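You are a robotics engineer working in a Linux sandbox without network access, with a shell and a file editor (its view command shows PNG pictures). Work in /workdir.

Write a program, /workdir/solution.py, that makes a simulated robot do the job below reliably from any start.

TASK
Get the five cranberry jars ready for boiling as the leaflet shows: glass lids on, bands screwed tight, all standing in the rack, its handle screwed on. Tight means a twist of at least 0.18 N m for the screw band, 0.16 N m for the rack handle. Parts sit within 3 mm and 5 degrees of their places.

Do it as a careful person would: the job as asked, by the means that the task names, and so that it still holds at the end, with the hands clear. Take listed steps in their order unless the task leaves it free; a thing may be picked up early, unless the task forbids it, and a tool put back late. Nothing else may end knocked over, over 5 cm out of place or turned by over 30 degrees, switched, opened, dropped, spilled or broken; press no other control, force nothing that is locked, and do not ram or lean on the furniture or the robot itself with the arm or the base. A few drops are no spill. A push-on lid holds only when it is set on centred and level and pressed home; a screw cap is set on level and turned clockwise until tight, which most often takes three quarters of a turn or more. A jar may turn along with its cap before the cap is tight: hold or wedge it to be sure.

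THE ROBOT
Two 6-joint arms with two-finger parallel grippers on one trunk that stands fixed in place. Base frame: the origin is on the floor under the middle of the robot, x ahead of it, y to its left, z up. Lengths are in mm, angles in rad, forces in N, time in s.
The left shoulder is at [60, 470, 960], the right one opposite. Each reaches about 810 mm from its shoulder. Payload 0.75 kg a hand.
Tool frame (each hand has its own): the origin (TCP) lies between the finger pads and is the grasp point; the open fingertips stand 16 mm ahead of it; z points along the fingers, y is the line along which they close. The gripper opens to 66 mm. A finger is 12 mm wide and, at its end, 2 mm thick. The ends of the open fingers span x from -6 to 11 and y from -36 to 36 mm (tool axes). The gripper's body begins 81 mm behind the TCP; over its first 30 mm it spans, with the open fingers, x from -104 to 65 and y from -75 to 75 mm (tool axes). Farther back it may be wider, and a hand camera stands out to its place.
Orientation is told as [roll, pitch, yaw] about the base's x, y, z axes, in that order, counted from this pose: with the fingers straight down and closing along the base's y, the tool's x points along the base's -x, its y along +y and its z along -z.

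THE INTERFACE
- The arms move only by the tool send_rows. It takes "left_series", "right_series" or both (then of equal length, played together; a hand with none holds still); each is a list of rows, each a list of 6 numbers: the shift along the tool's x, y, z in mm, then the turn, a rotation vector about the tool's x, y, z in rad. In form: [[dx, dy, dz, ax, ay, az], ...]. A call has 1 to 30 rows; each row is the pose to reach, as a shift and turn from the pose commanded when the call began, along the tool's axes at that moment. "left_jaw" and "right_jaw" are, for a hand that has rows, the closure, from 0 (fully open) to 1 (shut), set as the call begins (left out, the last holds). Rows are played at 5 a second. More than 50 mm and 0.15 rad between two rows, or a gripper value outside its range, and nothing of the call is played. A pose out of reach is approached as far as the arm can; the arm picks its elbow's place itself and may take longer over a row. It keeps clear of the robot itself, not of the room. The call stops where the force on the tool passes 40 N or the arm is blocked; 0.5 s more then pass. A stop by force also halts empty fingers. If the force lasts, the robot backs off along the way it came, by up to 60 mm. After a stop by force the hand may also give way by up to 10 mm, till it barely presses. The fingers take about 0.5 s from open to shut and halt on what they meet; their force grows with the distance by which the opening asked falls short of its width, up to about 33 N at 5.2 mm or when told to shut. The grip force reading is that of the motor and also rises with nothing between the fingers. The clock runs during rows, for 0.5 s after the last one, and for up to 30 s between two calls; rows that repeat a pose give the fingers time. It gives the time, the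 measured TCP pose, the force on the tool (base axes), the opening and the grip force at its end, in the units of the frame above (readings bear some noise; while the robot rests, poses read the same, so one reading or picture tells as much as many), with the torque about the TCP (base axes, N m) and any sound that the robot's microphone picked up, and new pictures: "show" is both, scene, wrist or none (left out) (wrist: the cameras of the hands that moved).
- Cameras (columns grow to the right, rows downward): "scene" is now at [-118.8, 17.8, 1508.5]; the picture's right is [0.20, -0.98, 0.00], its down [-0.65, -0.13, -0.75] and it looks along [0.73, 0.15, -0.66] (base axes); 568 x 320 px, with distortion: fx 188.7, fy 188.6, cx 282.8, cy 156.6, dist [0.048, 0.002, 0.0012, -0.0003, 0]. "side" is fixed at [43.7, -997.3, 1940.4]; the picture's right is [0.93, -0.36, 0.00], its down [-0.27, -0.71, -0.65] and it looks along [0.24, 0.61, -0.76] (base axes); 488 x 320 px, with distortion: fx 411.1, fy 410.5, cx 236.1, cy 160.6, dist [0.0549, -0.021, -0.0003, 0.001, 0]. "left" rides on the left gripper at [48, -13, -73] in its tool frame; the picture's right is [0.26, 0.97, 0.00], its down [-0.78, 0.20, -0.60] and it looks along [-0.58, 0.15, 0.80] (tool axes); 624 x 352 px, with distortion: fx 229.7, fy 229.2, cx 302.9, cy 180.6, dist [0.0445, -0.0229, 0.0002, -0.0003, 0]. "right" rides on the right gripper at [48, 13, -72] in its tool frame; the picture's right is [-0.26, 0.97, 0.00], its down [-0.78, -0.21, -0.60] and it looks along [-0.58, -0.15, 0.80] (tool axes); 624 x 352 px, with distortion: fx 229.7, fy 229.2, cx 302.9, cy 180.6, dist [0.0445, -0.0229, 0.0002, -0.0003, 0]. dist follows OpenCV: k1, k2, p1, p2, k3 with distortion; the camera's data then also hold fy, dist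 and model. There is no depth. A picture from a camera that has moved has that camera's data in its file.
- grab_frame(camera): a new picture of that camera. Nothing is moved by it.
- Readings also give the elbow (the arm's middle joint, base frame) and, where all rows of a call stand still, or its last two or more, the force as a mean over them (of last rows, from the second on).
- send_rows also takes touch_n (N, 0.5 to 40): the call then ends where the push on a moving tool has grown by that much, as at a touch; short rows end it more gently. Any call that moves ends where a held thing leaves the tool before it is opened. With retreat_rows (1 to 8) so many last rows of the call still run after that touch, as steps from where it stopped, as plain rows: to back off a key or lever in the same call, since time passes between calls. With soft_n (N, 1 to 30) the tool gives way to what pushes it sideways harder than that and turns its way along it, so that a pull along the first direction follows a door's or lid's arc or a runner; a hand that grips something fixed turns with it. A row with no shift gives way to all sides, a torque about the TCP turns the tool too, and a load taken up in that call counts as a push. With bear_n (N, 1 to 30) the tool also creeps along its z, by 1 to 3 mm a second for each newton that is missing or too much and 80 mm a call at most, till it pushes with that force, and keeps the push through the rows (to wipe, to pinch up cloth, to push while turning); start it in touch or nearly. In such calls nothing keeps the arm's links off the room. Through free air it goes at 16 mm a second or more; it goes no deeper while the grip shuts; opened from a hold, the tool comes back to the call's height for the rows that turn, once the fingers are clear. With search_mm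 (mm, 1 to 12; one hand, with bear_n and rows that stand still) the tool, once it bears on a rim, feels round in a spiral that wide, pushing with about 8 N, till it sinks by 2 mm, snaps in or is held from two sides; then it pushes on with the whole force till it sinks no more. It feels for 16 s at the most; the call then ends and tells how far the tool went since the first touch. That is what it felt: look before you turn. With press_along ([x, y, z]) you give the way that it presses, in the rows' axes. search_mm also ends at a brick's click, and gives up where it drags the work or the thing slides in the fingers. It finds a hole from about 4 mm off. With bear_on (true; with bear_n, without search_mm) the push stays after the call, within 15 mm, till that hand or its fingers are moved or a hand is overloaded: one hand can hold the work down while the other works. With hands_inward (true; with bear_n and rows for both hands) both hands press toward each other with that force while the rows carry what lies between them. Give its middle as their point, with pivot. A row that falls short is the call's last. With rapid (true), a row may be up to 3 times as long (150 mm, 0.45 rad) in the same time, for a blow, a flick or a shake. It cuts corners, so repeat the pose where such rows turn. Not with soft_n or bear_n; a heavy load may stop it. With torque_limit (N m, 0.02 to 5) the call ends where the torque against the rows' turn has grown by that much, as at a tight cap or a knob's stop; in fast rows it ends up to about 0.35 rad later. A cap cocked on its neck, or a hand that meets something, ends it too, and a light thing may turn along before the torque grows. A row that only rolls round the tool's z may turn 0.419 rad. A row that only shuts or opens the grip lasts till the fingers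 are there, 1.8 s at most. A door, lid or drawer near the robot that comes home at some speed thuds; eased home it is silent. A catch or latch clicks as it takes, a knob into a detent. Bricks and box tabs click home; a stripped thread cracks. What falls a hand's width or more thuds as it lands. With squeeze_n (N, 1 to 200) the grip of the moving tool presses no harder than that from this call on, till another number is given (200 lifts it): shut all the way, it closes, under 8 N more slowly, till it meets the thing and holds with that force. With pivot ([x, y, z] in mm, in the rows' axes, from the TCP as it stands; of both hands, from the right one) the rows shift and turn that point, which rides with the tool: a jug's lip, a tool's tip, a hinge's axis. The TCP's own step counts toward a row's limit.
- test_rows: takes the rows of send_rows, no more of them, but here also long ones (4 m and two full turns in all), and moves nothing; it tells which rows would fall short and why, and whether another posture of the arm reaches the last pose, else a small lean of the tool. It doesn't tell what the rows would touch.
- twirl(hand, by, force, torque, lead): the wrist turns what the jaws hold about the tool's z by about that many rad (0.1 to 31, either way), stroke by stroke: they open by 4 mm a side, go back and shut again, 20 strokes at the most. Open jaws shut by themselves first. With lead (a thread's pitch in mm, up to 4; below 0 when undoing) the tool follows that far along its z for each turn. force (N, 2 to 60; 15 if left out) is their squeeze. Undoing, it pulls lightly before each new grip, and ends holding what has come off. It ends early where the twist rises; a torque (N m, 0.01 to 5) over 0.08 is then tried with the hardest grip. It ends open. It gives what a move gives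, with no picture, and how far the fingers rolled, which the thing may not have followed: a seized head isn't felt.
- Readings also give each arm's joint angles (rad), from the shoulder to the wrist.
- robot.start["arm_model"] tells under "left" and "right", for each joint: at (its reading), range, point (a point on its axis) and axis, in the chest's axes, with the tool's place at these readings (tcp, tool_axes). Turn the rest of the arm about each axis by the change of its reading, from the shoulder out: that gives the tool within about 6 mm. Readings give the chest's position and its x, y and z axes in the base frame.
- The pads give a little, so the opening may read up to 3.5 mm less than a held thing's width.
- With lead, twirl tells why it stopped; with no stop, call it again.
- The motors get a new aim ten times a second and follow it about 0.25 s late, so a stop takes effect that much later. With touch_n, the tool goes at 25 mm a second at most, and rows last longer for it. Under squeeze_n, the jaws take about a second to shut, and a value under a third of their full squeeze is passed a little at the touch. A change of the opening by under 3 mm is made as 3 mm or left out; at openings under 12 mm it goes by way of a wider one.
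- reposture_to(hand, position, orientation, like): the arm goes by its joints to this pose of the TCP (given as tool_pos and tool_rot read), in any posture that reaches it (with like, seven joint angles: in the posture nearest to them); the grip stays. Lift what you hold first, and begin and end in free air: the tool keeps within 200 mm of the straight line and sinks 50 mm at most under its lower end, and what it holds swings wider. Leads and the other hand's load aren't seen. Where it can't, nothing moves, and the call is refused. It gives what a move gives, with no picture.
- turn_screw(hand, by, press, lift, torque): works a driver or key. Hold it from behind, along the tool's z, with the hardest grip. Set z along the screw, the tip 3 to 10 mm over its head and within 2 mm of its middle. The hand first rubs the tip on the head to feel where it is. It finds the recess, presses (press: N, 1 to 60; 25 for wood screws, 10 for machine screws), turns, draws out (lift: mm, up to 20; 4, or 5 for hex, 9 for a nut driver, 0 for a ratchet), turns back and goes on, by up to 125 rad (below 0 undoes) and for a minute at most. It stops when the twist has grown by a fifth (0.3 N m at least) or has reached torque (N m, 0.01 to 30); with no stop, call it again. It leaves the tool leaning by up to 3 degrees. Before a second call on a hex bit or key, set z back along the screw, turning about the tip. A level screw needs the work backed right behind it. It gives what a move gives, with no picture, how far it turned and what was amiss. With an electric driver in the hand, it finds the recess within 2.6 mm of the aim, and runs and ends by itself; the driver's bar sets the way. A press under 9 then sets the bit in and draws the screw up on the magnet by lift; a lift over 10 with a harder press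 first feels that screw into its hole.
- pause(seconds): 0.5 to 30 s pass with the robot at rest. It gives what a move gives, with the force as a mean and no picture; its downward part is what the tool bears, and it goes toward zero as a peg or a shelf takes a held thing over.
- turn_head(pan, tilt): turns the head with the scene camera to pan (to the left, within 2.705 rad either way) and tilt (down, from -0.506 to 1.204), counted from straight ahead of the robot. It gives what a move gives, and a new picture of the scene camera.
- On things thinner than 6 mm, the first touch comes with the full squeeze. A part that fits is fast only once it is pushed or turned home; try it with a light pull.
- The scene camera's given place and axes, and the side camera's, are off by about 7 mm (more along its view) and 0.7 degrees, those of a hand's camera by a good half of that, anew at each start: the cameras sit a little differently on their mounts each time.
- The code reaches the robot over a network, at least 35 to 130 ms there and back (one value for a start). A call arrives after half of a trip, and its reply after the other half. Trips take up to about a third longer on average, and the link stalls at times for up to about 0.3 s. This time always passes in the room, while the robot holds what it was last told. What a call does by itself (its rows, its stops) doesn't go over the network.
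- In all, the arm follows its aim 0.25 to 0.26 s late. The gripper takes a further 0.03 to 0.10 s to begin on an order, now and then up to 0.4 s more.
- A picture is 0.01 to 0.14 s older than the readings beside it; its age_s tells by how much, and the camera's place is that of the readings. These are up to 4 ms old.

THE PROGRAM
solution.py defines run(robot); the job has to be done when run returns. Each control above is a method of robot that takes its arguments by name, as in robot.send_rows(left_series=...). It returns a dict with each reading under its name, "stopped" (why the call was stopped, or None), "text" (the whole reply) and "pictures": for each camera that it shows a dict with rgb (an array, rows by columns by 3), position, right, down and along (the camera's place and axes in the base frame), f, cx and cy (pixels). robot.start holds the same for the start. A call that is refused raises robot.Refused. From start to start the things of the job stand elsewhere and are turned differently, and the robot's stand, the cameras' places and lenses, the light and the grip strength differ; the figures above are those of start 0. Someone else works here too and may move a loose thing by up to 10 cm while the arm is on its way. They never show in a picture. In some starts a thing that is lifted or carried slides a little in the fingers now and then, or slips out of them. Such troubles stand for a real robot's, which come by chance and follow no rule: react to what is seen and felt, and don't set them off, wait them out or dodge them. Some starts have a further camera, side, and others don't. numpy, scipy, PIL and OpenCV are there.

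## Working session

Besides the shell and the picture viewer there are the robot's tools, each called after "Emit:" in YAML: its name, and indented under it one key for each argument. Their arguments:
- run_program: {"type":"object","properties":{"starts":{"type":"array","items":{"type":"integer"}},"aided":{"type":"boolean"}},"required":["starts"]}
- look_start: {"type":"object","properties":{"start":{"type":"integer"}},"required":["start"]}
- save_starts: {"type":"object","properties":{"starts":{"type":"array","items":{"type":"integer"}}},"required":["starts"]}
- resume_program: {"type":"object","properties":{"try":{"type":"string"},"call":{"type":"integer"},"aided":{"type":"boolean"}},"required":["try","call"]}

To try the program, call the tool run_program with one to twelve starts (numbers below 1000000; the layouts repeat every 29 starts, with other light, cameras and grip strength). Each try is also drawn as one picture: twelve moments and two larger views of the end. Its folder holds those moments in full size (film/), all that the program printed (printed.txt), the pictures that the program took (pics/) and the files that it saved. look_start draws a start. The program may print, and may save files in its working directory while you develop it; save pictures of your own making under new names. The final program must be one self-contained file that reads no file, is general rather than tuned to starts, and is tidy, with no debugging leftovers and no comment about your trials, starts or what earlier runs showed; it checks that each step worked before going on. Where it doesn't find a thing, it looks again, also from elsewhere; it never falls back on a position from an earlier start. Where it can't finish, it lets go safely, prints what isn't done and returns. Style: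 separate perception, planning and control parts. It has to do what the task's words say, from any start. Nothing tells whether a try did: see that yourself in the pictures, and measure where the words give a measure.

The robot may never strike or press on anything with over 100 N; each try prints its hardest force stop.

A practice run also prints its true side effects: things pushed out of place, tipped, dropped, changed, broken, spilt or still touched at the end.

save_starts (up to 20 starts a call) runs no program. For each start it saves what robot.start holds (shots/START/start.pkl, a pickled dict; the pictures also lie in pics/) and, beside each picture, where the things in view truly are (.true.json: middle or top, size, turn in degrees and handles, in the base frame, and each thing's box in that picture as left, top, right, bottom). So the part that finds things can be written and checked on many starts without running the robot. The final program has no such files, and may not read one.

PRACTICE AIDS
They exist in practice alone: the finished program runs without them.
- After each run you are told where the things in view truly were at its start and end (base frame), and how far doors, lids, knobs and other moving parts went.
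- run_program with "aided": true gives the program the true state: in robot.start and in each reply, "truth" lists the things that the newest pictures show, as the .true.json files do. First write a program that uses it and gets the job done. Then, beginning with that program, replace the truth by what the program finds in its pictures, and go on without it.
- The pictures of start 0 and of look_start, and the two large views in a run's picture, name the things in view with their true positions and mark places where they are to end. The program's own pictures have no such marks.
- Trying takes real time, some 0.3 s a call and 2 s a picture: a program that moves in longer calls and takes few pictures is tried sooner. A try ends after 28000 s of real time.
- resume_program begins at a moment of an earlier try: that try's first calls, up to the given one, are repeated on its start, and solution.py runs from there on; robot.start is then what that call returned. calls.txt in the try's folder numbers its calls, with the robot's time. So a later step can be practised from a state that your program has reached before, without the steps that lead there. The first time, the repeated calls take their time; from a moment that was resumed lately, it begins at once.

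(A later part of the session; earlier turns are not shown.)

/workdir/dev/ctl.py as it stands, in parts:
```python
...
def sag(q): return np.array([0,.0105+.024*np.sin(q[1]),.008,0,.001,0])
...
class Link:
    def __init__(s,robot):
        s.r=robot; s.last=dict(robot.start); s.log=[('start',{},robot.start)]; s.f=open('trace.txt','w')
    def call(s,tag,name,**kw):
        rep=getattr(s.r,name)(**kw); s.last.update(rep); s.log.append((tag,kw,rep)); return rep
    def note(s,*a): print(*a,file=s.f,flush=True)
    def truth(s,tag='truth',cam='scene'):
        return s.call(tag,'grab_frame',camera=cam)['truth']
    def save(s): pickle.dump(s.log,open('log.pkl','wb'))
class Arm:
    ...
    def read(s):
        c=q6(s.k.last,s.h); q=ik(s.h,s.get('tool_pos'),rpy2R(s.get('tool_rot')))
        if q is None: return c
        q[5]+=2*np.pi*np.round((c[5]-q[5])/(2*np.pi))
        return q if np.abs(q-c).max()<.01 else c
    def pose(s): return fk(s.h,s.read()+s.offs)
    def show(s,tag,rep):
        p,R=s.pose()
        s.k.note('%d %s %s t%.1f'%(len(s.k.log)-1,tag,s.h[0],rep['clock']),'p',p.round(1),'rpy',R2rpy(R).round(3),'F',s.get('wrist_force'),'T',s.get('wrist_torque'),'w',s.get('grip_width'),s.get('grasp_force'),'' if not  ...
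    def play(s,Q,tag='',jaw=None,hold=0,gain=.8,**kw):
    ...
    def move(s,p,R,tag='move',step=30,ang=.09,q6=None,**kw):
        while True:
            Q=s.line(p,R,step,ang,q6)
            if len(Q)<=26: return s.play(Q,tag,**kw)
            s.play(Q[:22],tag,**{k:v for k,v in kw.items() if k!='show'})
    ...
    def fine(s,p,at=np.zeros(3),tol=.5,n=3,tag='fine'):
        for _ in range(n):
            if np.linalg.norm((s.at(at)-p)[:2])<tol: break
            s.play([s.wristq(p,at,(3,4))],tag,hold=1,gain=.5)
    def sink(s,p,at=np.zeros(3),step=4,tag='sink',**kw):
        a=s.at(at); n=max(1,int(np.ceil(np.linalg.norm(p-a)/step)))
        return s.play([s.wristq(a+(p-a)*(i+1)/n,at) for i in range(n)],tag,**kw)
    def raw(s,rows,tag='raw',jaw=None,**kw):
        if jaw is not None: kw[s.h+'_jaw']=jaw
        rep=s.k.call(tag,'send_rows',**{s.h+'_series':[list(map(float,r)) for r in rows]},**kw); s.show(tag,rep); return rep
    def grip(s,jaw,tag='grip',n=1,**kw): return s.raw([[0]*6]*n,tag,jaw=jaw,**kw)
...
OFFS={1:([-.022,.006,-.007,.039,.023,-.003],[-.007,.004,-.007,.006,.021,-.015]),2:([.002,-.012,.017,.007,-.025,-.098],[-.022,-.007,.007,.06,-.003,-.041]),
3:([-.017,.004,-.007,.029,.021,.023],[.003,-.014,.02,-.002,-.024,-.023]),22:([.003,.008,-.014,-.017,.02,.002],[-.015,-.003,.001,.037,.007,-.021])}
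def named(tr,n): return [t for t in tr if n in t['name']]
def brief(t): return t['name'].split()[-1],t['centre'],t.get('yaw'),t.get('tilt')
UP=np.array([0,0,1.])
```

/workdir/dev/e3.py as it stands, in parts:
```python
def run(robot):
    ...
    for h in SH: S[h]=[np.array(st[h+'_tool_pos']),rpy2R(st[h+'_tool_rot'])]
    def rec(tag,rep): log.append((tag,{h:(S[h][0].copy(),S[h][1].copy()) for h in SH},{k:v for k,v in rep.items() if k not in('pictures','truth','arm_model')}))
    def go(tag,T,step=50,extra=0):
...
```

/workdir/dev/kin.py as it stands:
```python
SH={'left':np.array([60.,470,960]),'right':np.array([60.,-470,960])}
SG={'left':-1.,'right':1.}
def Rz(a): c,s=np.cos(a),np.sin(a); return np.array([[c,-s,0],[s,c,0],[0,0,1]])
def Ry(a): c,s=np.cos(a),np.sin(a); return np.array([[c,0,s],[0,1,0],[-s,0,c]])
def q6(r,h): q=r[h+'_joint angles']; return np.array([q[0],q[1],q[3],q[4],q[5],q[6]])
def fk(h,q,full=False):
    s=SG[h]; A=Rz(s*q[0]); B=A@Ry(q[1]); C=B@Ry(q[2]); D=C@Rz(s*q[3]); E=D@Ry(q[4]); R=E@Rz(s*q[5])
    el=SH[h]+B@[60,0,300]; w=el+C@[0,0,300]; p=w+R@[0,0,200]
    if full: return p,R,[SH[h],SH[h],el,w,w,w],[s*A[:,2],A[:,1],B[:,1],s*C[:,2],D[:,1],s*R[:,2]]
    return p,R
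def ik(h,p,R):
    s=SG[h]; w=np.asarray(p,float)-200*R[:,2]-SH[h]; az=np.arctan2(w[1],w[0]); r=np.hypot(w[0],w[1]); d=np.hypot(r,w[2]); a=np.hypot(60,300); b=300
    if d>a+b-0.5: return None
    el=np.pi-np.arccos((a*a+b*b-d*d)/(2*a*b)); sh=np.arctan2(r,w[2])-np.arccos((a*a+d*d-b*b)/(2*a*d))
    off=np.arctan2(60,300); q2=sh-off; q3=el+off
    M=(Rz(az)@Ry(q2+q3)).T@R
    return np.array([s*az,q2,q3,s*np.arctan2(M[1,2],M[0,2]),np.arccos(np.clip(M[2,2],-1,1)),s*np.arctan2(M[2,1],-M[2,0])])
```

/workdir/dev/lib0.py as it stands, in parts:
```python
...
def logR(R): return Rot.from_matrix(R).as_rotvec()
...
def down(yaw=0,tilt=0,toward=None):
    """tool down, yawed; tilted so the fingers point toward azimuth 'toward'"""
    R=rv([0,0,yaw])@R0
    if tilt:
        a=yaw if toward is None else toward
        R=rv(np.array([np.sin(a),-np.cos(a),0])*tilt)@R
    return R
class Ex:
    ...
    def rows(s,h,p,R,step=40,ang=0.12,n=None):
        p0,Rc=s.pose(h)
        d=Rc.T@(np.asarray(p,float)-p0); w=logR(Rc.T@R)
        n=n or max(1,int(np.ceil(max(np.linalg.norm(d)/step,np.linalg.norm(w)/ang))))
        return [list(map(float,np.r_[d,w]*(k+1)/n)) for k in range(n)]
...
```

```bash
cd /workdir
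cat > dev/e6.py <<'E'
np.set_printoptions(suppress=True,precision=2)
def run(robot):
    k=Link(robot)
    try: job(k)
    finally: k.save()
def near(tr,n,p): return min(named(tr,n),key=lambda t:np.linalg.norm(np.array(t['centre'][:2])-p[:2]))
def job(k):
    A=Arm(k,'right',OFFS[1][1]); tip=np.array([3.8,0,15.2])
    def rep(tag,cam='right'):
        tr=k.truth(tag,cam); k.note('   ',tag,[brief(t) for t in tr if np.linalg.norm(np.array(t['centre'][:2])-[307,4])<110]); return tr
    c=np.array([311.,-67+2.4,832]); R=down(1.0)
    A.move(c+70*UP,R,jaw=0); A.move(c+25*UP,R,step=15); A.fine(c+25*UP); A.sink(c); A.fine(c); rep('at')
    for by in (1,1,2,2,3,3):
        r=k.call('twirl','twirl',hand='right',by=by,force=15,torque=.25,lead=3); A.show('twirl',r); k.note([l for l in r['text'].split('\n') if not l.startswith(('left','right_','chest','head','clock'))],{a:b for a,b in r.items() if not a.startswith(('left','right_','chest','head','clock','text','truth','pictures'))}); rep('tw')
    p,R=A.pose(); A.move(p+60*UP,R,step=15); rep('left')
E
cat dev/lib0.py dev/kin.py dev/ctl.py dev/e6.py > solution.py; tail -3 runs/008_start1/calls.txt | cut -c1-200
```

```text
114 142.5 s grab_frame
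115 145.5 s send_rows
116 145.5 s grab_frame
```

Emit:
resume_program:
  try: "008_start1"
  call: 116
  aided: true

```text
start 1: the program ran to its end; ended at 259 s after 22 calls; force stops 0; side effects: none; picture: runs/009_start1/film.png
truly, at the start (base frame, mm): preserving rack middle [572.0, 94.0, 756.0], turned -94.0 degrees; cranberry jar middle [623.0, 375.0, 785.0], turned -90.0 degrees; glass sealing lid middle [623.0, -89.0, 757.0], turned -90.0 degrees; cranberry jar middle [623.0, 289.0, 785.0], turned -90.0 degrees; glass sealing lid middle [646.0, -251.0, 757.0], turned 96.0 degrees; cranberry jar middle [535.0, 461.0, 785.0], turned -90.0 degrees; glass sealing lid middle [552.0, -249.0, 757.0], turned -126.0 degrees; cranberry jar middle [535.0, 375.0, 785.0], turned -90.0 degrees; glass sealing lid middle [535.0, -89.0, 757.0], turned -90.0 degrees; cranberry jar middle [535.0, 289.0, 785.0], turned -90.0 degrees; glass sealing lid middle [637.0, -173.0, 757.0], turned -180.0 degrees; screw band middle [447.0, 375.0, 761.0], turned -90.0 degrees; screw band middle [455.0, 282.0, 761.0], turned -138.0 degrees; screw band middle [447.0, -89.0, 761.0], turned -90.0 degrees; screw band middle [447.0, -175.0, 761.0], turned -90.0 degrees; screw band middle [447.0, -261.0, 761.0], turned -90.0 degrees
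truly, at the end (base frame, mm): preserving rack middle [307.0, 5.0, 756.0], turned -106.0 degrees; cranberry jar middle [623.0, 375.0, 785.0], turned -90.0 degrees; glass sealing lid middle [623.0, -89.0, 757.0], turned -90.0 degrees; cranberry jar middle [623.0, 289.0, 785.0], turned -90.0 degrees; glass sealing lid middle [646.0, -251.0, 757.0], turned 96.0 degrees; cranberry jar middle [535.0, 461.0, 785.0], turned -90.0 degrees; glass sealing lid middle [552.0, -249.0, 757.0], turned -126.0 degrees; cranberry jar middle [535.0, 375.0, 785.0], turned -90.0 degrees; glass sealing lid middle [311.0, -65.0, 817.0], turned 150.0 degrees; cranberry jar middle [311.0, -66.0, 783.0], turned 88.0 degrees; glass sealing lid middle [637.0, -173.0, 757.0], turned -180.0 degrees; screw band middle [447.0, 375.0, 761.0], turned -90.0 degrees; screw band middle [455.0, 282.0, 761.0], turned -138.0 degrees; screw band middle [447.0, -89.0, 761.0], turned -90.0 degrees; screw band middle [311.0, -66.0, 819.0], turned -33.0 degrees; screw band middle [447.0, -261.0, 761.0], turned -90.0 degrees
```

```bash
cd /workdir; cat runs/009_start1/trace.txt | cut -c1-420
```

```text
1 move r t148.5 p [311.7 -68.3 904.7] rpy [-0.   -0.    0.99] F [-2.9, -3.8, -0.4] T [0.0, -0.04, -0.05] w 65.8 0.0 
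2 move r t149.8 p [312.8 -65.1 856.3] rpy [0. 0. 1.] F [0.4, -0.3, 2.0] T [-0.08, -0.04, 0.0] w 65.8 0.1 
3 fine r t150.8 p [311.1 -64.7 855.6] rpy [0.01 0.   1.  ] F [0.9, 0.6, 1.8] T [0.05, -0.05, 0.1] w 65.8 0.1 
4 sink r t152.6 p [310.1 -63.7 831.5] rpy [0.01 0.02 1.  ] F [-0.6, -1.6, 1.3] T [-0.04, 0.02, -0.05] w 65.8 0.1 
5 fine r t153.5 p [309.9 -63.9 831.3] rpy [0.01 0.02 1.  ] F [-0.7, -1.7, 0.5] T [0.03, 0.0, -0.07] w 65.8 0.1 
6 fine r t154.5 p [311.7 -66.  831. ] rpy [-0.    0.03  1.01] F [-0.4, -2.3, 1.1] T [0.1, 0.01, 0.04] w 65.8 0.1 
7 fine r t155.4 p [310.8 -65.7 831.1] rpy [-0.    0.03  1.01] F [-0.5, -1.1, 0.7] T [-0.07, -0.03, 0.07] w 65.8 0.0 
    at [('rack', [307.0, 4.0, 756.0], -106.0, 0), ('lid', [311.0, -68.0, 817.0], -77.0, 0), ('jar', [311.0, -67.0, 783.0], -140.0, 0), ('band', [311.0, -67.0, 821.0], -70.0, 0)]
9 twirl r t161.8 p [307.  -63.6 830.1] rpy [-0.02  0.03  0.01] F [-2.7, -4.6, 0.3] T [0.0, -0.03, 0.06] w 66.0 0.0 
['fingers rolled: 0.995', 'strokes: 1'] {'stopped': None, 'fingers rolled': 0.995, 'strokes': 1}
    tw [('rack', [307.0, 4.0, 756.0], -106.0, 0), ('lid', [309.0, -68.0, 817.0], -84.0, 0), ('jar', [309.0, -67.0, 783.0], -147.0, 0), ('band', [309.0, -67.0, 821.0], -127.0, 0)]
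11 twirl r t168.2 p [307.8 -62.6 829.9] rpy [-0.03 -0.   -0.99] F [-2.4, -2.0, -0.1] T [-0.05, -0.02, 0.05] w 66.0 0.1 
['fingers rolled: 0.995', 'strokes: 1'] {'stopped': None, 'fingers rolled': 0.995, 'strokes': 1}
    tw [('rack', [307.0, 4.0, 756.0], -106.0, 0), ('lid', [309.0, -67.0, 817.0], -86.0, 0), ('jar', [309.0, -67.0, 783.0], -149.0, 0), ('band', [309.0, -67.0, 820.0], 176.0, 0)]
13 twirl r t197.8 p [310.4 -59.9 843.1] rpy [-0.03  0.01 -0.86] F [-0.4, -0.3, -0.5] T [-0.08, 0.02, 0.06] w 65.8 0.0 
['fingers rolled: 2.007', 'strokes: 3'] {'stopped': None, 'fingers rolled': 2.007, 'strokes': 3}
    tw [('rack', [307.0, 5.0, 756.0], -106.0, 0), ('lid', [311.0, -65.0, 817.0], -160.0, 0), ('jar', [310.0, -65.0, 783.0], 138.0, 0), ('band', [310.0, -65.0, 820.0], 62.0, 0)]
15 twirl r t217.0 p [309.4 -59.9 841.1] rpy [-0.03 -0.01 -1.27] F [-1.9, -2.3, 0.0] T [0.01, -0.03, 0.08] w 66.0 0.1 
['fingers rolled: 2.007', 'strokes: 2'] {'stopped': None, 'fingers rolled': 2.007, 'strokes': 2}
    tw [('rack', [307.0, 5.0, 756.0], -106.0, 0), ('lid', [309.0, -66.0, 817.0], 145.0, 0), ('jar', [309.0, -66.0, 783.0], 83.0, 0), ('band', [309.0, -66.0, 819.0], -51.0, 0)]
17 twirl r t255.0 p [314.  -53.5 845.1] rpy [0.01 0.02 0.83] F [1.4, 1.3, 0.0] T [-0.02, 0.09, 0.04] w 0.0 23.3 STOP the grip shut on nothing
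['fingers rolled: 0.0', 'strokes: 0', 'stopped: the grip shut on nothing'] {'stopped': 'the grip shut on nothing', 'fingers rolled': 0.0, 'strokes': 0}
    tw [('rack', [307.0, 5.0, 756.0], -106.0, 0), ('lid', [311.0, -65.0, 817.0], 150.0, 0), ('jar', [311.0, -66.0, 783.0], 88.0, 0), ('band', [311.0, -66.0, 819.0], -33.0, 0)]
19 twirl r t257.1 p [313.9 -53.7 844.8] rpy [0.01 0.02 0.83] F [0.8, 1.2, 0.5] T [-0.01, 0.06, -0.02] w 0.0 24.2 STOP the jaws are shut, and hold nothing
['fingers rolled: 0.0', 'strokes: 0', 'stopped: the jaws are shut, and hold nothing'] {'stopped': 'the jaws are shut, and hold nothing', 'fingers rolled': 0.0, 'strokes': 0}
    tw [('rack', [307.0, 5.0, 756.0], -106.0, 0), ('lid', [311.0, -65.0, 817.0], 150.0, 0), ('jar', [311.0, -66.0, 783.0], 88.0, 0), ('band', [311.0, -66.0, 819.0], -33.0, 0)]
21 move r t258.6 p [313.7 -53.4 906.1] rpy [0.01 0.03 0.83] F [0.2, 0.2, -2.4] T [0.03, -0.1, 0.03] w 0.0 24.1 
    left [('rack', [307.0, 5.0, 756.0], -106.0, 0), ('lid', [311.0, -65.0, 817.0], 150.0, 0), ('jar', [311.0, -66.0, 783.0], 88.0, 0), ('band', [311.0, -66.0, 819.0], -33.0, 0)]
```

```bash
cd /workdir
cat > dev/e6.py <<'E'
np.set_printoptions(suppress=True,precision=2)
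def run(robot):
    k=Link(robot)
    try: job(k)
    finally: k.save()
def near(tr,n,p): return min(named(tr,n),key=lambda t:np.linalg.norm(np.array(t['centre'][:2])-p[:2]))
def job(k):
    A=Arm(k,'right',OFFS[1][1]); tip=np.array([3.8,0,15.2])
    def rep(tag,cam='right'):
        tr=k.truth(tag,cam); k.note('   ',tag,[brief(t) for t in tr if np.linalg.norm(np.array(t['centre'][:2])-[307,4])<110],'q',A.read()); return tr
    c=np.array([311.,-67+2.4,832]); R=down(1.0+2.8)
    A.move(c+70*UP,down(1),jaw=0); A.move(c+50*UP,R,q6=-2.8); A.move(c+25*UP,R,step=15); A.fine(c+25*UP); A.sink(c); A.fine(c); rep('at')
    A.grip(1,n=3); A.raw([[0]*6]*8,'bear',bear_n=20); rep('bear')
    for i in range(11):
        r=A.raw([[0,0,0,0,0,.1*(j+1)] for j in range(5)],'roll',bear_n=20,torque_limit=.35,bear_on=True); rep('roll')
        if r['stopped']: k.note(r['text'])
    A.grip(0,n=3); rep('open')
    p,R=A.pose(); A.move(p+60*UP,R,step=15); rep('left')
E
cat dev/lib0.py dev/kin.py dev/ctl.py dev/e6.py > solution.py
```

```text
(no output)
```

Emit:
resume_program:
  try: "008_start1"
  call: 116
  aided: true

```text
start 1: the program ran to its end; ended at 183 s after 35 calls; force stops 0; side effects: none; picture: runs/010_start1/film.png
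truly, at the start (base frame, mm): preserving rack middle [572.0, 94.0, 756.0], turned -94.0 degrees; cranberry jar middle [623.0, 375.0, 785.0], turned -90.0 degrees; glass sealing lid middle [623.0, -89.0, 757.0], turned -90.0 degrees; cranberry jar middle [623.0, 289.0, 785.0], turned -90.0 degrees; glass sealing lid middle [646.0, -251.0, 757.0], turned 96.0 degrees; cranberry jar middle [535.0, 461.0, 785.0], turned -90.0 degrees; glass sealing lid middle [552.0, -249.0, 757.0], turned -126.0 degrees; cranberry jar middle [535.0, 375.0, 785.0], turned -90.0 degrees; glass sealing lid middle [535.0, -89.0, 757.0], turned -90.0 degrees; cranberry jar middle [535.0, 289.0, 785.0], turned -90.0 degrees; glass sealing lid middle [637.0, -173.0, 757.0], turned -180.0 degrees; screw band middle [447.0, 375.0, 761.0], turned -90.0 degrees; screw band middle [455.0, 282.0, 761.0], turned -138.0 degrees; screw band middle [447.0, -89.0, 761.0], turned -90.0 degrees; screw band middle [447.0, -175.0, 761.0], turned -90.0 degrees; screw band middle [447.0, -261.0, 761.0], turned -90.0 degrees
truly, at the end (base frame, mm): preserving rack middle [307.0, 5.0, 756.0], turned -105.0 degrees; cranberry jar middle [623.0, 375.0, 785.0], turned -90.0 degrees; glass sealing lid middle [623.0, -89.0, 757.0], turned -90.0 degrees; cranberry jar middle [623.0, 289.0, 785.0], turned -90.0 degrees; glass sealing lid middle [646.0, -251.0, 757.0], turned 96.0 degrees; cranberry jar middle [535.0, 461.0, 785.0], turned -90.0 degrees; glass sealing lid middle [552.0, -249.0, 757.0], turned -126.0 degrees; cranberry jar middle [535.0, 375.0, 785.0], turned -90.0 degrees; glass sealing lid middle [311.0, -65.0, 817.0], turned -80.0 degrees; cranberry jar middle [311.0, -64.0, 783.0], turned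 -143.0 degrees; glass sealing lid middle [637.0, -173.0, 757.0], turned -180.0 degrees; screw band middle [447.0, 375.0, 761.0], turned -90.0 degrees; screw band middle [455.0, 282.0, 761.0], turned -138.0 degrees; screw band middle [447.0, -89.0, 761.0], turned -90.0 degrees; screw band middle [311.0, -64.0, 818.0], turned -23.0 degrees; screw band middle [447.0, -261.0, 761.0], turned -90.0 degrees
```

```bash
cd /workdir; cat runs/010_start1/trace.txt | cut -c1-300
```

```text
1 move r t148.5 p [312.4 -68.6 905.1] rpy [-0.   -0.01  0.99] F [-2.9, -3.8, -0.3] T [0.01, -0.05, -0.05] w 65.8 0.0 
2 move r t153.4 p [312.4 -65.6 887.3] rpy [-0.    0.    2.92] F [0.8, 0.3, 1.8] T [-0.05, 0.0, -0.02] w 65.8 0.1 
3 move r t156.0 p [311.3 -64.1 882.3] rpy [-0.   -0.   -2.48] F [1.3, 0.7, 2.2] T [0.01, 0.04, -0.08] w 65.8 0.0 
4 move r t156.9 p [311.  -64.6 858.2] rpy [-0.   -0.   -2.48] F [0.7, 0.0, 1.6] T [0.01, 0.07, 0.0] w 65.8 0.1 
5 sink r t158.9 p [311.1 -64.4 832. ] rpy [ 0.01 -0.01 -2.49] F [0.0, 0.9, 1.6] T [-0.05, 0.05, 0.02] w 65.8 0.2 
    at [('rack', [307.0, 4.0, 756.0], -106.0, 0), ('lid', [311.0, -68.0, 817.0], -77.0, 0), ('jar', [311.0, -67.0, 783.0], -140.0, 0), ('band', [311.0, -67.0, 821.0], -70.0, 0)] q [ 1.02  0.59  1.49 -0.01  1.07 -2.76]
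7 grip r t160.3 p [311.1 -64.6 831.6] rpy [ 0.01 -0.01 -2.49] F [-1.0, -3.1, 2.4] T [0.02, -0.09, -0.01] w 53.6 32.8 
8 bear r t162.5 p [313.  -62.  831.3] rpy [ 0.    0.   -2.49] F [-3.2, -5.8, 20.7] T [-0.23, 0.07, 0.0] w 53.6 33.4 
    bear [('rack', [307.0, 4.0, 756.0], -106.0, 0), ('lid', [312.0, -65.0, 818.0], -77.0, 2), ('jar', [312.0, -65.0, 784.0], -140.0, 2), ('band', [313.0, -64.0, 822.0], -70.0, 2)] q [ 1.02  0.59  1.49 -0.01  1.05 -2.76]
10 roll r t164.1 p [313.  -62.1 830.9] rpy [ 0.    0.   -2.98] F [-3.1, -6.4, 21.2] T [-0.32, -0.04, 0.13] w 53.6 32.7 
    roll [('rack', [307.0, 5.0, 756.0], -106.0, 0), ('lid', [312.0, -65.0, 818.0], -79.0, 2), ('jar', [312.0, -65.0, 784.0], -142.0, 2), ('band', [313.0, -64.0, 822.0], -98.0, 2)] q [ 1.02  0.59  1.49 -0.01  1.05 -2.27]
12 roll r t165.8 p [312.2 -63.1 829.9] rpy [0.01 0.   2.8 ] F [-4.7, -7.1, 20.4] T [-0.2, 0.09, 0.09] w 53.6 32.5 
    roll [('rack', [307.0, 5.0, 756.0], -106.0, 0), ('lid', [311.0, -65.0, 818.0], -80.0, 1), ('jar', [311.0, -65.0, 783.0], -143.0, 1), ('band', [312.0, -64.0, 821.0], -126.0, 1)] q [ 1.03  0.59  1.49 -0.01  1.05 -1.77]
14 roll r t167.4 p [311.5 -63.8 829.2] rpy [0.01 0.01 2.3 ] F [-6.4, -8.4, 20.5] T [-0.07, 0.06, 0.07] w 53.6 32.9 
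    roll [('rack', [307.0, 5.0, 756.0], -106.0, 0), ('lid', [311.0, -65.0, 818.0], -80.0, 1), ('jar', [311.0, -65.0, 783.0], -143.0, 1), ('band', [311.0, -64.0, 821.0], -155.0, 1)] q [ 1.03  0.59  1.49 -0.01  1.05 -1.26]
16 roll r t169.0 p [310.5 -64.2 828.6] rpy [0.01 0.01 1.8 ] F [-6.0, -11.5, 20.7] T [-0.04, 0.04, 0.07] w 53.6 32.8 
    roll [('rack', [307.0, 5.0, 756.0], -105.0, 0), ('lid', [311.0, -65.0, 818.0], -80.0, 1), ('jar', [311.0, -64.0, 783.0], -143.0, 1), ('band', [311.0, -64.0, 820.0], 177.0, 1)] q [ 1.03  0.59  1.49 -0.01  1.05 -0.76]
18 roll r t170.6 p [309.9 -63.9 828. ] rpy [0.   0.01 1.31] F [-4.2, -7.6, 21.0] T [-0.29, 0.06, 0.14] w 53.6 32.6 
    roll [('rack', [307.0, 5.0, 756.0], -105.0, 0), ('lid', [311.0, -65.0, 818.0], -80.0, 1), ('jar', [311.0, -64.0, 783.0], -143.0, 1), ('band', [311.0, -64.0, 820.0], 149.0, 1)] q [ 1.03  0.59  1.49 -0.01  1.05 -0.27]
20 roll r t172.2 p [309.1 -63.6 827. ] rpy [-0.    0.01  0.81] F [-3.6, -7.2, 19.4] T [-0.29, 0.13, 0.09] w 53.6 32.7 
    roll [('rack', [307.0, 5.0, 756.0], -105.0, 0), ('lid', [311.0, -65.0, 818.0], -80.0, 0), ('jar', [311.0, -64.0, 783.0], -143.0, 0), ('band', [311.0, -64.0, 819.0], 120.0, 0)] q [ 1.03  0.59  1.49 -0.01  1.05  0.23]
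22 roll r t173.9 p [309.  -62.9 826.6] rpy [-0.01  0.01  0.3 ] F [-4.7, -6.4, 18.7] T [-0.11, 0.31, 0.06] w 53.6 32.7 
    roll [('rack', [307.0, 5.0, 756.0], -105.0, 0), ('lid', [311.0, -65.0, 818.0], -80.0, 0), ('jar', [311.0, -64.0, 783.0], -143.0, 0), ('band', [311.0, -64.0, 819.0], 92.0, 0)] q [ 1.03  0.59  1.49 -0.01  1.05  0.73]
24 roll r t175.5 p [308.9 -62.2 826.1] rpy [-0.01  0.   -0.19] F [-5.0, -10.0, 21.9] T [-0.07, 0.18, 0.08] w 53.6 32.5 
    roll [('rack', [307.0, 5.0, 756.0], -105.0, 0), ('lid', [311.0, -65.0, 818.0], -80.0, 0), ('jar', [311.0, -64.0, 783.0], -143.0, 0), ('band', [311.0, -64.0, 819.0], 63.0, 0)] q [ 1.03  0.6   1.49 -0.01  1.05  1.23]
26 roll r t177.1 p [309.2 -61.6 825.9] rpy [-0.01 -0.   -0.69] F [-3.6, -5.9, 19.7] T [-0.21, 0.27, 0.05] w 53.6 32.6 
    roll [('rack', [307.0, 5.0, 756.0], -105.0, 0), ('lid', [311.0, -65.0, 818.0], -80.0, 0), ('jar', [311.0, -64.0, 783.0], -143.0, 0), ('band', [311.0, -64.0, 818.0], 35.0, 0)] q [ 1.03  0.6   1.49 -0.01  1.05  1.73]
28 roll r t178.7 p [309.8 -61.  825.5] rpy [-0.01 -0.01 -1.19] F [-4.0, -6.6, 21.2] T [-0.19, 0.28, 0.03] w 53.6 32.9 
    roll [('rack', [307.0, 5.0, 756.0], -105.0, 0), ('lid', [311.0, -65.0, 818.0], -80.0, 0), ('jar', [311.0, -64.0, 783.0], -143.0, 0), ('band', [311.0, -64.0, 818.0], 6.0, 0)] q [ 1.03  0.6   1.49 -0.01  1.04  2.23]
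30 roll r t180.3 p [310.4 -61.1 825.1] rpy [ 0.  -0.  -1.7] F [-4.3, -5.9, 19.9] T [0.01, 0.22, 0.04] w 53.6 32.5 
    roll [('rack', [307.0, 5.0, 756.0], -105.0, 0), ('lid', [311.0, -65.0, 818.0], -80.0, 0), ('jar', [311.0, -64.0, 783.0], -143.0, 0), ('band', [311.0, -64.0, 818.0], -23.0, 0)] q [ 1.03  0.6   1.49 -0.01  1.03  2.74]
32 grip r t181.7 p [308.7 -63.9 810.3] rpy [-0.01 -0.02 -1.7 ] F [-0.8, -0.5, 1.7] T [-0.05, -0.01, -0.03] w 66.0 0.1 
    open [('rack', [307.0, 5.0, 756.0], -105.0, 0), ('lid', [311.0, -65.0, 817.0], -80.0, 0), ('jar', [311.0, -64.0, 783.0], -143.0, 0), ('band', [311.0, -64.0, 818.0], -23.0, 0)] q [ 1.03  0.63  1.5  -0.01  1.03  2.74]
34 move r t183.1 p [308.1 -65.1 868.6] rpy [-0.01 -0.03 -1.7 ] F [-0.1, 0.8, -2.4] T [0.03, -0.03, -0.02] w 66.0 0.1 
    left [('rack', [307.0, 5.0, 756.0], -105.0, 0), ('lid', [311.0, -65.0, 817.0], -80.0, 0), ('jar', [311.0, -64.0, 783.0], -143.0, 0), ('band', [311.0, -64.0, 818.0], -23.0, 0)] q [ 1.03  0.53  1.45 -0.01  1.17  2.74]
```

```bash
cd /workdir
python3 - <<'E'
s=open('/workdir/dev/ctl.py').read()
s=s.replace("    def raw(s,",'''    def nudge(s,D,tag='nudge',jaw=None,**kw):
        q0=s.read(); c0=q0-s.lag; p0,Ra=fk(s.h,c0); rows=[]
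        for d in D:
            p,R=fk(s.h,c0+d); rows.append(np.r_[Ra.T@(p-p0),logR(Ra.T@R)])
        rep=s.raw(rows,tag,jaw,**kw); s.lag=s.read()-c0-D[-1]
        if rep['stopped']: s.lag[5]=0
        s.k.note('      lag',(s.lag*1000).round(0),'q6 %.3f'%s.read()[5]); return rep
    def load(s,F):
        p,R,O,A=fk(s.h,s.read()+s.offs,True)
        return np.array([np.cross(a,p-o)@F/1000 for o,a in zip(O,A)])/[43,265,227,10,37,10]
    def raw(s,''')
s=s.replace("s.k.note('%d %s %s t%.1f'%(len(s.k.log)-1,tag,s.h[0],rep['clock'])","s.k.note('%d %s %s t%.1f (%.0f)'%(len(s.k.log)-1,tag,s.h[0],rep['clock'],time.time()-s.k.t0)")
s=s.replace("s.r=robot;","s.r=robot; s.t0=time.time();")
open('/workdir/dev/ctl.py','w').write(s)
E
cat > dev/e6.py <<'E'
np.set_printoptions(suppress=True,precision=2)
def run(robot):
    k=Link(robot); k.note(time.ctime())
    try: job(k)
    finally: k.save(); k.note(time.ctime())
def near(tr,n,p): return min(named(tr,n),key=lambda t:np.linalg.norm(np.array(t['centre'][:2])-p[:2]))
def job(k):
    A=Arm(k,'right',OFFS[1][1]); tip=np.array([3.8,0,15.2]); E6=np.eye(6)[5]
    def rep(tag,cam='right'):
        tr=k.truth(tag,cam); k.note('   ',tag,[brief(t) for t in tr if np.linalg.norm(np.array(t['centre'][:2])-[307,4])<110 and 'lid' not in t['name']]); return tr
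    c=np.array([311.,-67+2.4,832]); R=down(1.0+2.8)
    A.move(c+70*UP,down(1),jaw=0); A.move(c+50*UP,R,q6=-2.8); A.move(c+25*UP,R,step=15); A.fine(c+25*UP); A.sink(c); A.fine(c)
    for stroke in range(2):
        A.grip(1,n=3); d=A.load(-20*UP); k.note('load',d*1000)
        A.nudge([d*(i+1)/4 for i in range(4)],'press'); rep('press')
        if stroke==0:
            for i in range(2): A.nudge([E6*.28*(j+1) for j in range(10)],'roll',torque_limit=.3)
            rep('rolled')
        else:
            for i in range(12):
                r=A.nudge([E6*.1*(j+1) for j in range(4)],'roll',torque_limit=.3); rep('roll')
                if r['stopped']: k.note(r['text']); break
            for i in range(5):
                r=A.nudge([E6*.03*(j+1) for j in range(2)]+[E6*.06]*2,'more'); rep('more')
        A.nudge([(A.lag-sag(A.read()))*(i+1)/2 for i in range(2)],'unload'); A.grip(0,n=2); rep('open')
        if stroke==0:
            for i in range(2): A.nudge([-E6*.4*(j+1) for j in range(7)],'back')
            A.fine(c)
    p,R=A.pose(); A.move(p+60*UP,R,step=15); rep('left')
E
cat dev/lib0.py dev/kin.py dev/ctl.py dev/e6.py > solution.py
```

```text
(no output)
```

Emit:
resume_program:
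  try: "008_start1"
  call: 116
  aided: true

```text
start 1: the program ran to its end; ended at 213 s after 67 calls; force stops 0; side effects: none; picture: runs/011_start1/film.png
truly, at the start (base frame, mm): preserving rack middle [572.0, 94.0, 756.0], turned -94.0 degrees; cranberry jar middle [623.0, 375.0, 785.0], turned -90.0 degrees; glass sealing lid middle [623.0, -89.0, 757.0], turned -90.0 degrees; cranberry jar middle [623.0, 289.0, 785.0], turned -90.0 degrees; glass sealing lid middle [646.0, -251.0, 757.0], turned 96.0 degrees; cranberry jar middle [535.0, 461.0, 785.0], turned -90.0 degrees; glass sealing lid middle [552.0, -249.0, 757.0], turned -126.0 degrees; cranberry jar middle [535.0, 375.0, 785.0], turned -90.0 degrees; glass sealing lid middle [535.0, -89.0, 757.0], turned -90.0 degrees; cranberry jar middle [535.0, 289.0, 785.0], turned -90.0 degrees; glass sealing lid middle [637.0, -173.0, 757.0], turned -180.0 degrees; screw band middle [447.0, 375.0, 761.0], turned -90.0 degrees; screw band middle [455.0, 282.0, 761.0], turned -138.0 degrees; screw band middle [447.0, -89.0, 761.0], turned -90.0 degrees; screw band middle [447.0, -175.0, 761.0], turned -90.0 degrees; screw band middle [447.0, -261.0, 761.0], turned -90.0 degrees
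truly, at the end (base frame, mm): preserving rack middle [307.0, 4.0, 756.0], turned -106.0 degrees; cranberry jar middle [623.0, 375.0, 785.0], turned -90.0 degrees; glass sealing lid middle [623.0, -89.0, 757.0], turned -90.0 degrees; cranberry jar middle [623.0, 289.0, 785.0], turned -90.0 degrees; glass sealing lid middle [646.0, -251.0, 757.0], turned 96.0 degrees; cranberry jar middle [535.0, 461.0, 785.0], turned -90.0 degrees; glass sealing lid middle [552.0, -249.0, 757.0], turned -126.0 degrees; cranberry jar middle [535.0, 375.0, 785.0], turned -90.0 degrees; glass sealing lid middle [309.0, -66.0, 817.0], turned 129.0 degrees; cranberry jar middle [309.0, -67.0, 783.0], turned 66.0 degrees; glass sealing lid middle [637.0, -173.0, 757.0], turned -180.0 degrees; screw band middle [447.0, 375.0, 761.0], turned -90.0 degrees; screw band middle [455.0, 282.0, 761.0], turned -138.0 degrees; screw band middle [447.0, -89.0, 761.0], turned -90.0 degrees; screw band middle [309.0, -67.0, 816.0], turned 37.0 degrees; screw band middle [447.0, -261.0, 761.0], turned -90.0 degrees
```

```bash
cd /workdir; cat runs/011_start1/trace.txt | cut -c1-220
```

```text
Sat Dec 26 09:23:26 2026
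1 move r t148.5 (4) p [311.7 -68.3 904.7] rpy [-0.   -0.    0.99] F [-2.9, -3.8, -0.4] T [0.0, -0.04, -0.05] w 65.8 0.0 
2 move r t153.4 (12) p [312.1 -65.7 888.1] rpy [-0.   -0.    2.92] F [0.6, 0.3, 1.8] T [-0.07, -0.03, -0.01] w 65.8 0.1 
3 move r t156.0 (17) p [312.9 -65.4 881.3] rpy [ 0.01  0.   -2.48] F [0.9, 0.1, 2.2] T [-0.02, 0.03, -0.08] w 65.8 0.0 
4 move r t157.0 (19) p [310.9 -64.1 858.2] rpy [-0.    0.   -2.48] F [1.4, 1.1, 0.9] T [-0.08, -0.01, -0.04] w 65.8 0.1 
5 fine r t157.9 (20) p [310.8 -64.1 857.8] rpy [-0.    0.   -2.48] F [-0.4, 0.4, 1.7] T [-0.09, 0.02, -0.03] w 65.8 0.0 
6 fine r t158.9 (22) p [310.1 -65.6 857.4] rpy [ 0.01 -0.01 -2.48] F [-0.1, -1.3, 1.3] T [0.02, -0.07, -0.03] w 65.8 0.0 
7 fine r t159.8 (23) p [310.6 -65.1 856.3] rpy [ 0.   -0.   -2.48] F [0.3, 0.1, 1.0] T [-0.01, 0.03, -0.05] w 65.8 0.0 
8 sink r t161.8 (27) p [310.  -64.6 832.5] rpy [ 0.01 -0.02 -2.47] F [-0.7, -0.9, 1.4] T [-0.04, 0.03, 0.02] w 65.8 0.2 
9 fine r t162.7 (29) p [311.5 -65.4 832.2] rpy [ 0.01 -0.02 -2.47] F [-1.2, -1.8, 1.5] T [-0.04, 0.08, -0.02] w 65.8 0.1 
10 fine r t163.7 (30) p [311.4 -65.  832. ] rpy [ 0.01 -0.02 -2.47] F [-0.1, -2.9, 2.0] T [-0.09, -0.04, 0.08] w 65.8 0.2 
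11 fine r t164.6 (32) p [311.1 -64.7 831.3] rpy [ 0.01 -0.02 -2.47] F [-0.8, -2.8, 1.9] T [-0.08, -0.04, 0.04] w 65.8 0.1 
12 grip r t166.0 (36) p [311.2 -64.3 831.3] rpy [ 0.01 -0.02 -2.47] F [0.0, -3.3, 1.1] T [-0.02, -0.02, 0.04] w 53.6 33.3 
load [ 0.   36.01 22.86  1.37 -2.09 -0.  ]
13 press r t167.3 (40) p [311.1 -64.2 830.8] rpy [ 0.01 -0.02 -2.47] F [1.0, 1.6, 22.5] T [-0.11, 0.09, 0.0] w 53.6 32.7 
      lag [ -2. -22. -18.  -2.   3.  -3.] q6 -2.778
    press [('rack', [307.0, 4.0, 756.0], -106.0, 0), ('jar', [311.0, -67.0, 783.0], -140.0, 0), ('band', [311.0, -67.0, 821.0], -70.0, 0)]
15 roll r t170.0 (51) p [308.8 -65.4 827.7] rpy [0.   0.03 1.02] F [0.0, -1.5, 19.3] T [-0.14, 0.04, 0.09] w 53.6 32.5 
      lag [ -0. -17. -17.   1.   7. -11.] q6 0.014
16 roll r t172.6 (60) p [309.7 -63.9 825. ] rpy [-0.01 -0.02 -1.78] F [2.4, 0.8, 13.2] T [0.16, 0.15, 0.05] w 53.6 32.8 
      lag [ -2. -11. -17.   7.  -6. -17.] q6 2.808
    rolled [('rack', [307.0, 4.0, 756.0], -106.0, 0), ('jar', [311.0, -67.0, 783.0], -141.0, 0), ('band', [310.0, -67.0, 818.0], -29.0, 0)]
18 unload r t173.6 (66) p [309.8 -64.  825.1] rpy [-0.01 -0.02 -1.78] F [-1.0, -2.6, 0.5] T [0.02, -0.04, -0.04] w 53.6 32.5 
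      lag [-0. 24.  8.  0.  1.  5.] q6 2.813
19 grip r t174.8 (69) p [309.9 -63.8 825.3] rpy [-0.01 -0.02 -1.78] F [-1.2, -1.6, -1.1] T [0.03, -0.05, -0.02] w 65.5 0.0 
    open [('rack', [307.0, 4.0, 756.0], -106.0, 0), ('jar', [311.0, -67.0, 783.0], -141.0, 0), ('band', [311.0, -67.0, 818.0], -29.0, 0)]
21 back r t176.8 (74) p [309.  -63.  825.3] rpy [0.01 0.02 1.01] F [-1.1, -1.7, -0.6] T [0.07, -0.04, -0.02] w 65.5 0.1 
      lag [ 0. 23.  9.  5. -1. 12.] q6 0.020
22 back r t178.9 (77) p [308.9 -63.  825.4] rpy [-0.   -0.02 -2.47] F [-0.4, -2.8, 0.0] T [-0.01, -0.01, -0.04] w 65.5 0.1 
      lag [ 0. 24.  8.  5.  1.  5.] q6 -2.788
23 fine r t179.9 (79) p [310.7 -64.  825.5] rpy [ 0.01 -0.02 -2.46] F [-1.6, -2.8, -0.3] T [0.02, 0.01, -0.03] w 65.5 0.1 
24 fine r t180.9 (80) p [310.7 -63.9 825.6] rpy [ 0.01 -0.02 -2.46] F [0.2, -0.4, -0.6] T [-0.01, 0.02, -0.04] w 65.5 0.1 
25 fine r t181.8 (82) p [310.7 -64.7 825.8] rpy [ 0.01 -0.02 -2.45] F [-0.4, -0.6, -0.7] T [-0.05, 0.09, -0.07] w 65.5 0.1 
26 grip r t183.2 (86) p [310.9 -64.  825.6] rpy [ 0.01 -0.02 -2.45] F [0.2, 0.3, 0.3] T [-0.13, 0.01, -0.03] w 54.3 32.7 
load [ 0.   36.02 22.65  2.81 -2.46  0.  ]
27 press r t184.5 (91) p [310.8 -63.5 825.1] rpy [ 0.01 -0.02 -2.45] F [1.5, 0.7, 15.6] T [0.2, 0.09, 0.01] w 54.3 32.4 
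      lag [  0. -11. -16.   1.  -3.  -1.] q6 -2.794
    press [('rack', [307.0, 4.0, 756.0], -106.0, 0), ('jar', [311.0, -66.0, 783.0], -141.0, 0), ('band', [311.0, -66.0, 818.0], -29.0, 0)]
29 roll r t185.9 (98) p [311.1 -64.  824.6] rpy [ 0.02 -0.01 -2.84] F [1.7, 2.3, 14.4] T [0.21, 0.08, 0.05] w 54.3 32.9 
      lag [ -1. -11. -15.   2.  -3. -13.] q6 -2.406
    roll [('rack', [307.0, 4.0, 756.0], -106.0, 0), ('jar', [311.0, -66.0, 783.0], -141.0, 0), ('band', [311.0, -66.0, 817.0], -52.0, 0)]
31 roll r t187.4 (106) p [311.  -64.6 824.3] rpy [ 0.02 -0.    3.04] F [-0.1, -0.8, 15.0] T [0.37, -0.07, 0.08] w 54.3 32.3 
      lag [ -1. -11. -14.   1.  -2. -10.] q6 -2.003
    roll [('rack', [307.0, 4.0, 756.0], -106.0, 0), ('jar', [311.0, -67.0, 783.0], -142.0, 0), ('band', [311.0, -66.0, 817.0], -75.0, 0)]
33 roll r t188.8 (113) p [311.  -65.1 823.8] rpy [0.03 0.   2.64] F [1.7, 0.4, 16.6] T [0.12, -0.12, 0.14] w 54.3 32.3 
      lag [ -2. -10. -13.   3.  -2. -13.] q6 -1.606
    roll [('rack', [307.0, 4.0, 756.0], -106.0, 0), ('jar', [311.0, -66.0, 783.0], -142.0, 0), ('band', [311.0, -66.0, 817.0], -98.0, 0)]
35 roll r t190.2 (120) p [310.9 -65.7 823.6] rpy [0.02 0.01 2.24] F [1.8, -1.0, 15.3] T [0.12, -0.15, 0.08] w 54.1 32.3 
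      lag [ -2. -10. -13.   2.   0. -14.] q6 -1.207
    roll [('rack', [307.0, 4.0, 756.0], -106.0, 0), ('jar', [311.0, -66.0, 783.0], -142.0, 0), ('band', [311.0, -66.0, 817.0], -121.0, 0)]
37 roll r t191.6 (128) p [310.5 -66.2 823.1] rpy [0.02 0.03 1.84] F [0.0, 1.4, 14.2] T [0.02, -0.04, 0.03] w 54.1 31.8 
      lag [ -2. -10. -11.   2.  -0.  -7.] q6 -0.800
    roll [('rack', [307.0, 4.0, 756.0], -106.0, 0), ('jar', [311.0, -66.0, 783.0], -142.0, 0), ('band', [311.0, -66.0, 816.0], -145.0, 0)]
39 roll r t193.0 (136) p [309.8 -66.2 822.2] rpy [0.01 0.03 1.45] F [-0.8, 0.6, 14.1] T [0.05, 0.08, 0.25] w 53.8 31.5 
      lag [ -1.  -8. -11.   2.   0. -19.] q6 -0.412
    roll [('rack', [307.0, 4.0, 756.0], -106.0, 0), ('jar', [311.0, -66.0, 783.0], -142.0, 0), ('band', [311.0, -66.0, 816.0], -168.0, 0)]
41 roll r t194.8 (145) p [307.3 -66.4 821.8] rpy [-0.    0.04  1.06] F [-0.3, -0.6, 16.0] T [-0.12, 0.16, 0.36] w 53.8 31.2 
      lag [  2.  -7. -11.   6.   7. -26.] q6 -0.019
    roll [('rack', [307.0, 4.0, 756.0], -106.0, 0), ('jar', [309.0, -67.0, 783.0], -162.0, 0), ('band', [309.0, -67.0, 816.0], 170.0, 0)]
43 roll r t196.2 (152) p [306.1 -66.  821.7] rpy [-0.02  0.04  0.65] F [-2.2, -1.7, 13.9] T [0.3, 0.32, 0.38] w 53.8 31.6 
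      lag [  5.  -7. -10.   5.   7. -19.] q6 0.388
    roll [('rack', [307.0, 4.0, 756.0], -106.0, 0), ('jar', [308.0, -67.0, 783.0], 175.0, 0), ('band', [308.0, -67.0, 816.0], 147.0, 0)]
45 roll r t197.7 (158) p [305.8 -65.1 821.7] rpy [-0.03  0.02  0.25] F [-0.3, 0.0, 14.7] T [0.3, 0.27, 0.41] w 53.8 31.7 
      lag [  6.  -8. -10.   5.   3. -15.] q6 0.792
    roll [('rack', [307.0, 5.0, 756.0], -106.0, 0), ('jar', [308.0, -67.0, 783.0], 152.0, 1), ('band', [308.0, -66.0, 816.0], 123.0, 1)]
47 roll r t199.1 (167) p [305.8 -64.2 821.6] rpy [-0.03  0.01 -0.14] F [-1.4, -0.1, 11.3] T [0.33, 0.08, 0.37] w 53.8 31.4 
      lag [  7.  -6. -13.   7.   4. -21.] q6 1.186
    roll [('rack', [307.0, 4.0, 756.0], -106.0, 0), ('jar', [308.0, -66.0, 783.0], 130.0, 1), ('band', [308.0, -66.0, 816.0], 101.0, 1)]
49 roll r t200.5 (175) p [306.1 -63.2 821.4] rpy [-0.03 -0.   -0.54] F [-0.2, 2.2, 11.6] T [0.19, -0.07, 0.35] w 53.8 31.6 
      lag [  7.  -6. -12.   7.  -2. -22.] q6 1.584
    roll [('rack', [307.0, 4.0, 756.0], -106.0, 0), ('jar', [308.0, -66.0, 783.0], 107.0, 0), ('band', [309.0, -66.0, 816.0], 78.0, 0)]
51 roll r t201.9 (182) p [306.7 -63.1 820.9] rpy [-0.03 -0.01 -0.95] F [-2.1, 1.0, 12.1] T [0.27, -0.09, 0.25] w 53.8 31.1 
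      lag [  7.  -4. -14.   4.  -3. -14.] q6 1.993
    roll [('rack', [307.0, 4.0, 756.0], -106.0, 0), ('jar', [309.0, -66.0, 783.0], 84.0, 0), ('band', [309.0, -66.0, 816.0], 55.0, 0)]
53 more r t203.3 (190) p [306.7 -63.2 820.8] rpy [-0.02 -0.01 -1.01] F [2.0, 4.0, 14.9] T [0.02, 0.13, 0.21] w 53.8 31.4 
      lag [  7.  -5. -11.   5.  -6. -12.] q6 2.055
    more [('rack', [307.0, 4.0, 756.0], -106.0, 0), ('jar', [309.0, -66.0, 783.0], 80.0, 0), ('band', [309.0, -66.0, 816.0], 51.0, 0)]
55 more r t204.7 (197) p [306.6 -63.3 820.8] rpy [-0.02 -0.02 -1.07] F [0.7, 2.2, 13.6] T [-0.02, 0.06, 0.23] w 53.8 31.1 
      lag [  7.  -4. -12.   4.  -4. -10.] q6 2.117
    more [('rack', [307.0, 4.0, 756.0], -106.0, 0), ('jar', [309.0, -66.0, 783.0], 77.0, 0), ('band', [309.0, -66.0, 816.0], 47.0, 0)]
57 more r t206.2 (203) p [306.7 -63.5 820.8] rpy [-0.02 -0.02 -1.13] F [1.0, 3.9, 13.1] T [0.02, 0.06, 0.2] w 53.8 31.1 
      lag [  7.  -5. -10.   3.  -6. -14.] q6 2.173
    more [('rack', [307.0, 4.0, 756.0], -106.0, 0), ('jar', [309.0, -67.0, 783.0], 74.0, 0), ('band', [309.0, -67.0, 816.0], 44.0, 0)]
59 more r t207.6 (209) p [306.8 -63.8 820.8] rpy [-0.02 -0.02 -1.19] F [0.4, 2.1, 14.0] T [0.01, 0.07, 0.2] w 53.8 30.9 
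      lag [  7.  -5. -11.   2.  -4. -12.] q6 2.234
    more [('rack', [307.0, 4.0, 756.0], -106.0, 0), ('jar', [309.0, -67.0, 783.0], 70.0, 0), ('band', [309.0, -67.0, 816.0], 41.0, 0)]
61 more r t209.0 (216) p [306.7 -63.9 820.8] rpy [-0.02 -0.02 -1.25] F [-1.3, 0.2, 14.0] T [0.1, 0.0, 0.16] w 53.8 31.3 
      lag [  7.  -5. -10.   3.  -5. -10.] q6 2.297
    more [('rack', [307.0, 4.0, 756.0], -106.0, 0), ('jar', [309.0, -67.0, 783.0], 67.0, 0), ('band', [309.0, -67.0, 816.0], 37.0, 0)]
63 unload r t210.0 (221) p [306.8 -64.  820.9] rpy [-0.02 -0.02 -1.25] F [-1.7, -2.1, 0.6] T [-0.04, -0.07, -0.02] w 53.8 30.8 
      lag [-0. 24.  8.  0.  1.  2.] q6 2.299
64 grip r t211.1 (223) p [306.9 -63.9 821. ] rpy [-0.02 -0.02 -1.25] F [-1.2, -2.6, -0.2] T [0.0, -0.01, -0.01] w 65.8 0.1 
    open [('rack', [307.0, 4.0, 756.0], -106.0, 0), ('jar', [309.0, -67.0, 783.0], 66.0, 0), ('band', [309.0, -67.0, 816.0], 37.0, 0)]
66 move r t212.5 (227) p [307.2 -62.6 879.3] rpy [-0.02 -0.02 -1.25] F [0.1, 0.2, -3.4] T [0.05, 0.01, -0.02] w 65.8 0.1 
    left [('rack', [307.0, 4.0, 756.0], -106.0, 0), ('jar', [309.0, -67.0, 783.0], 66.0, 0), ('band', [309.0, -67.0, 816.0], 37.0, 0)]
Sat Dec 26 09:27:16 2026
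```

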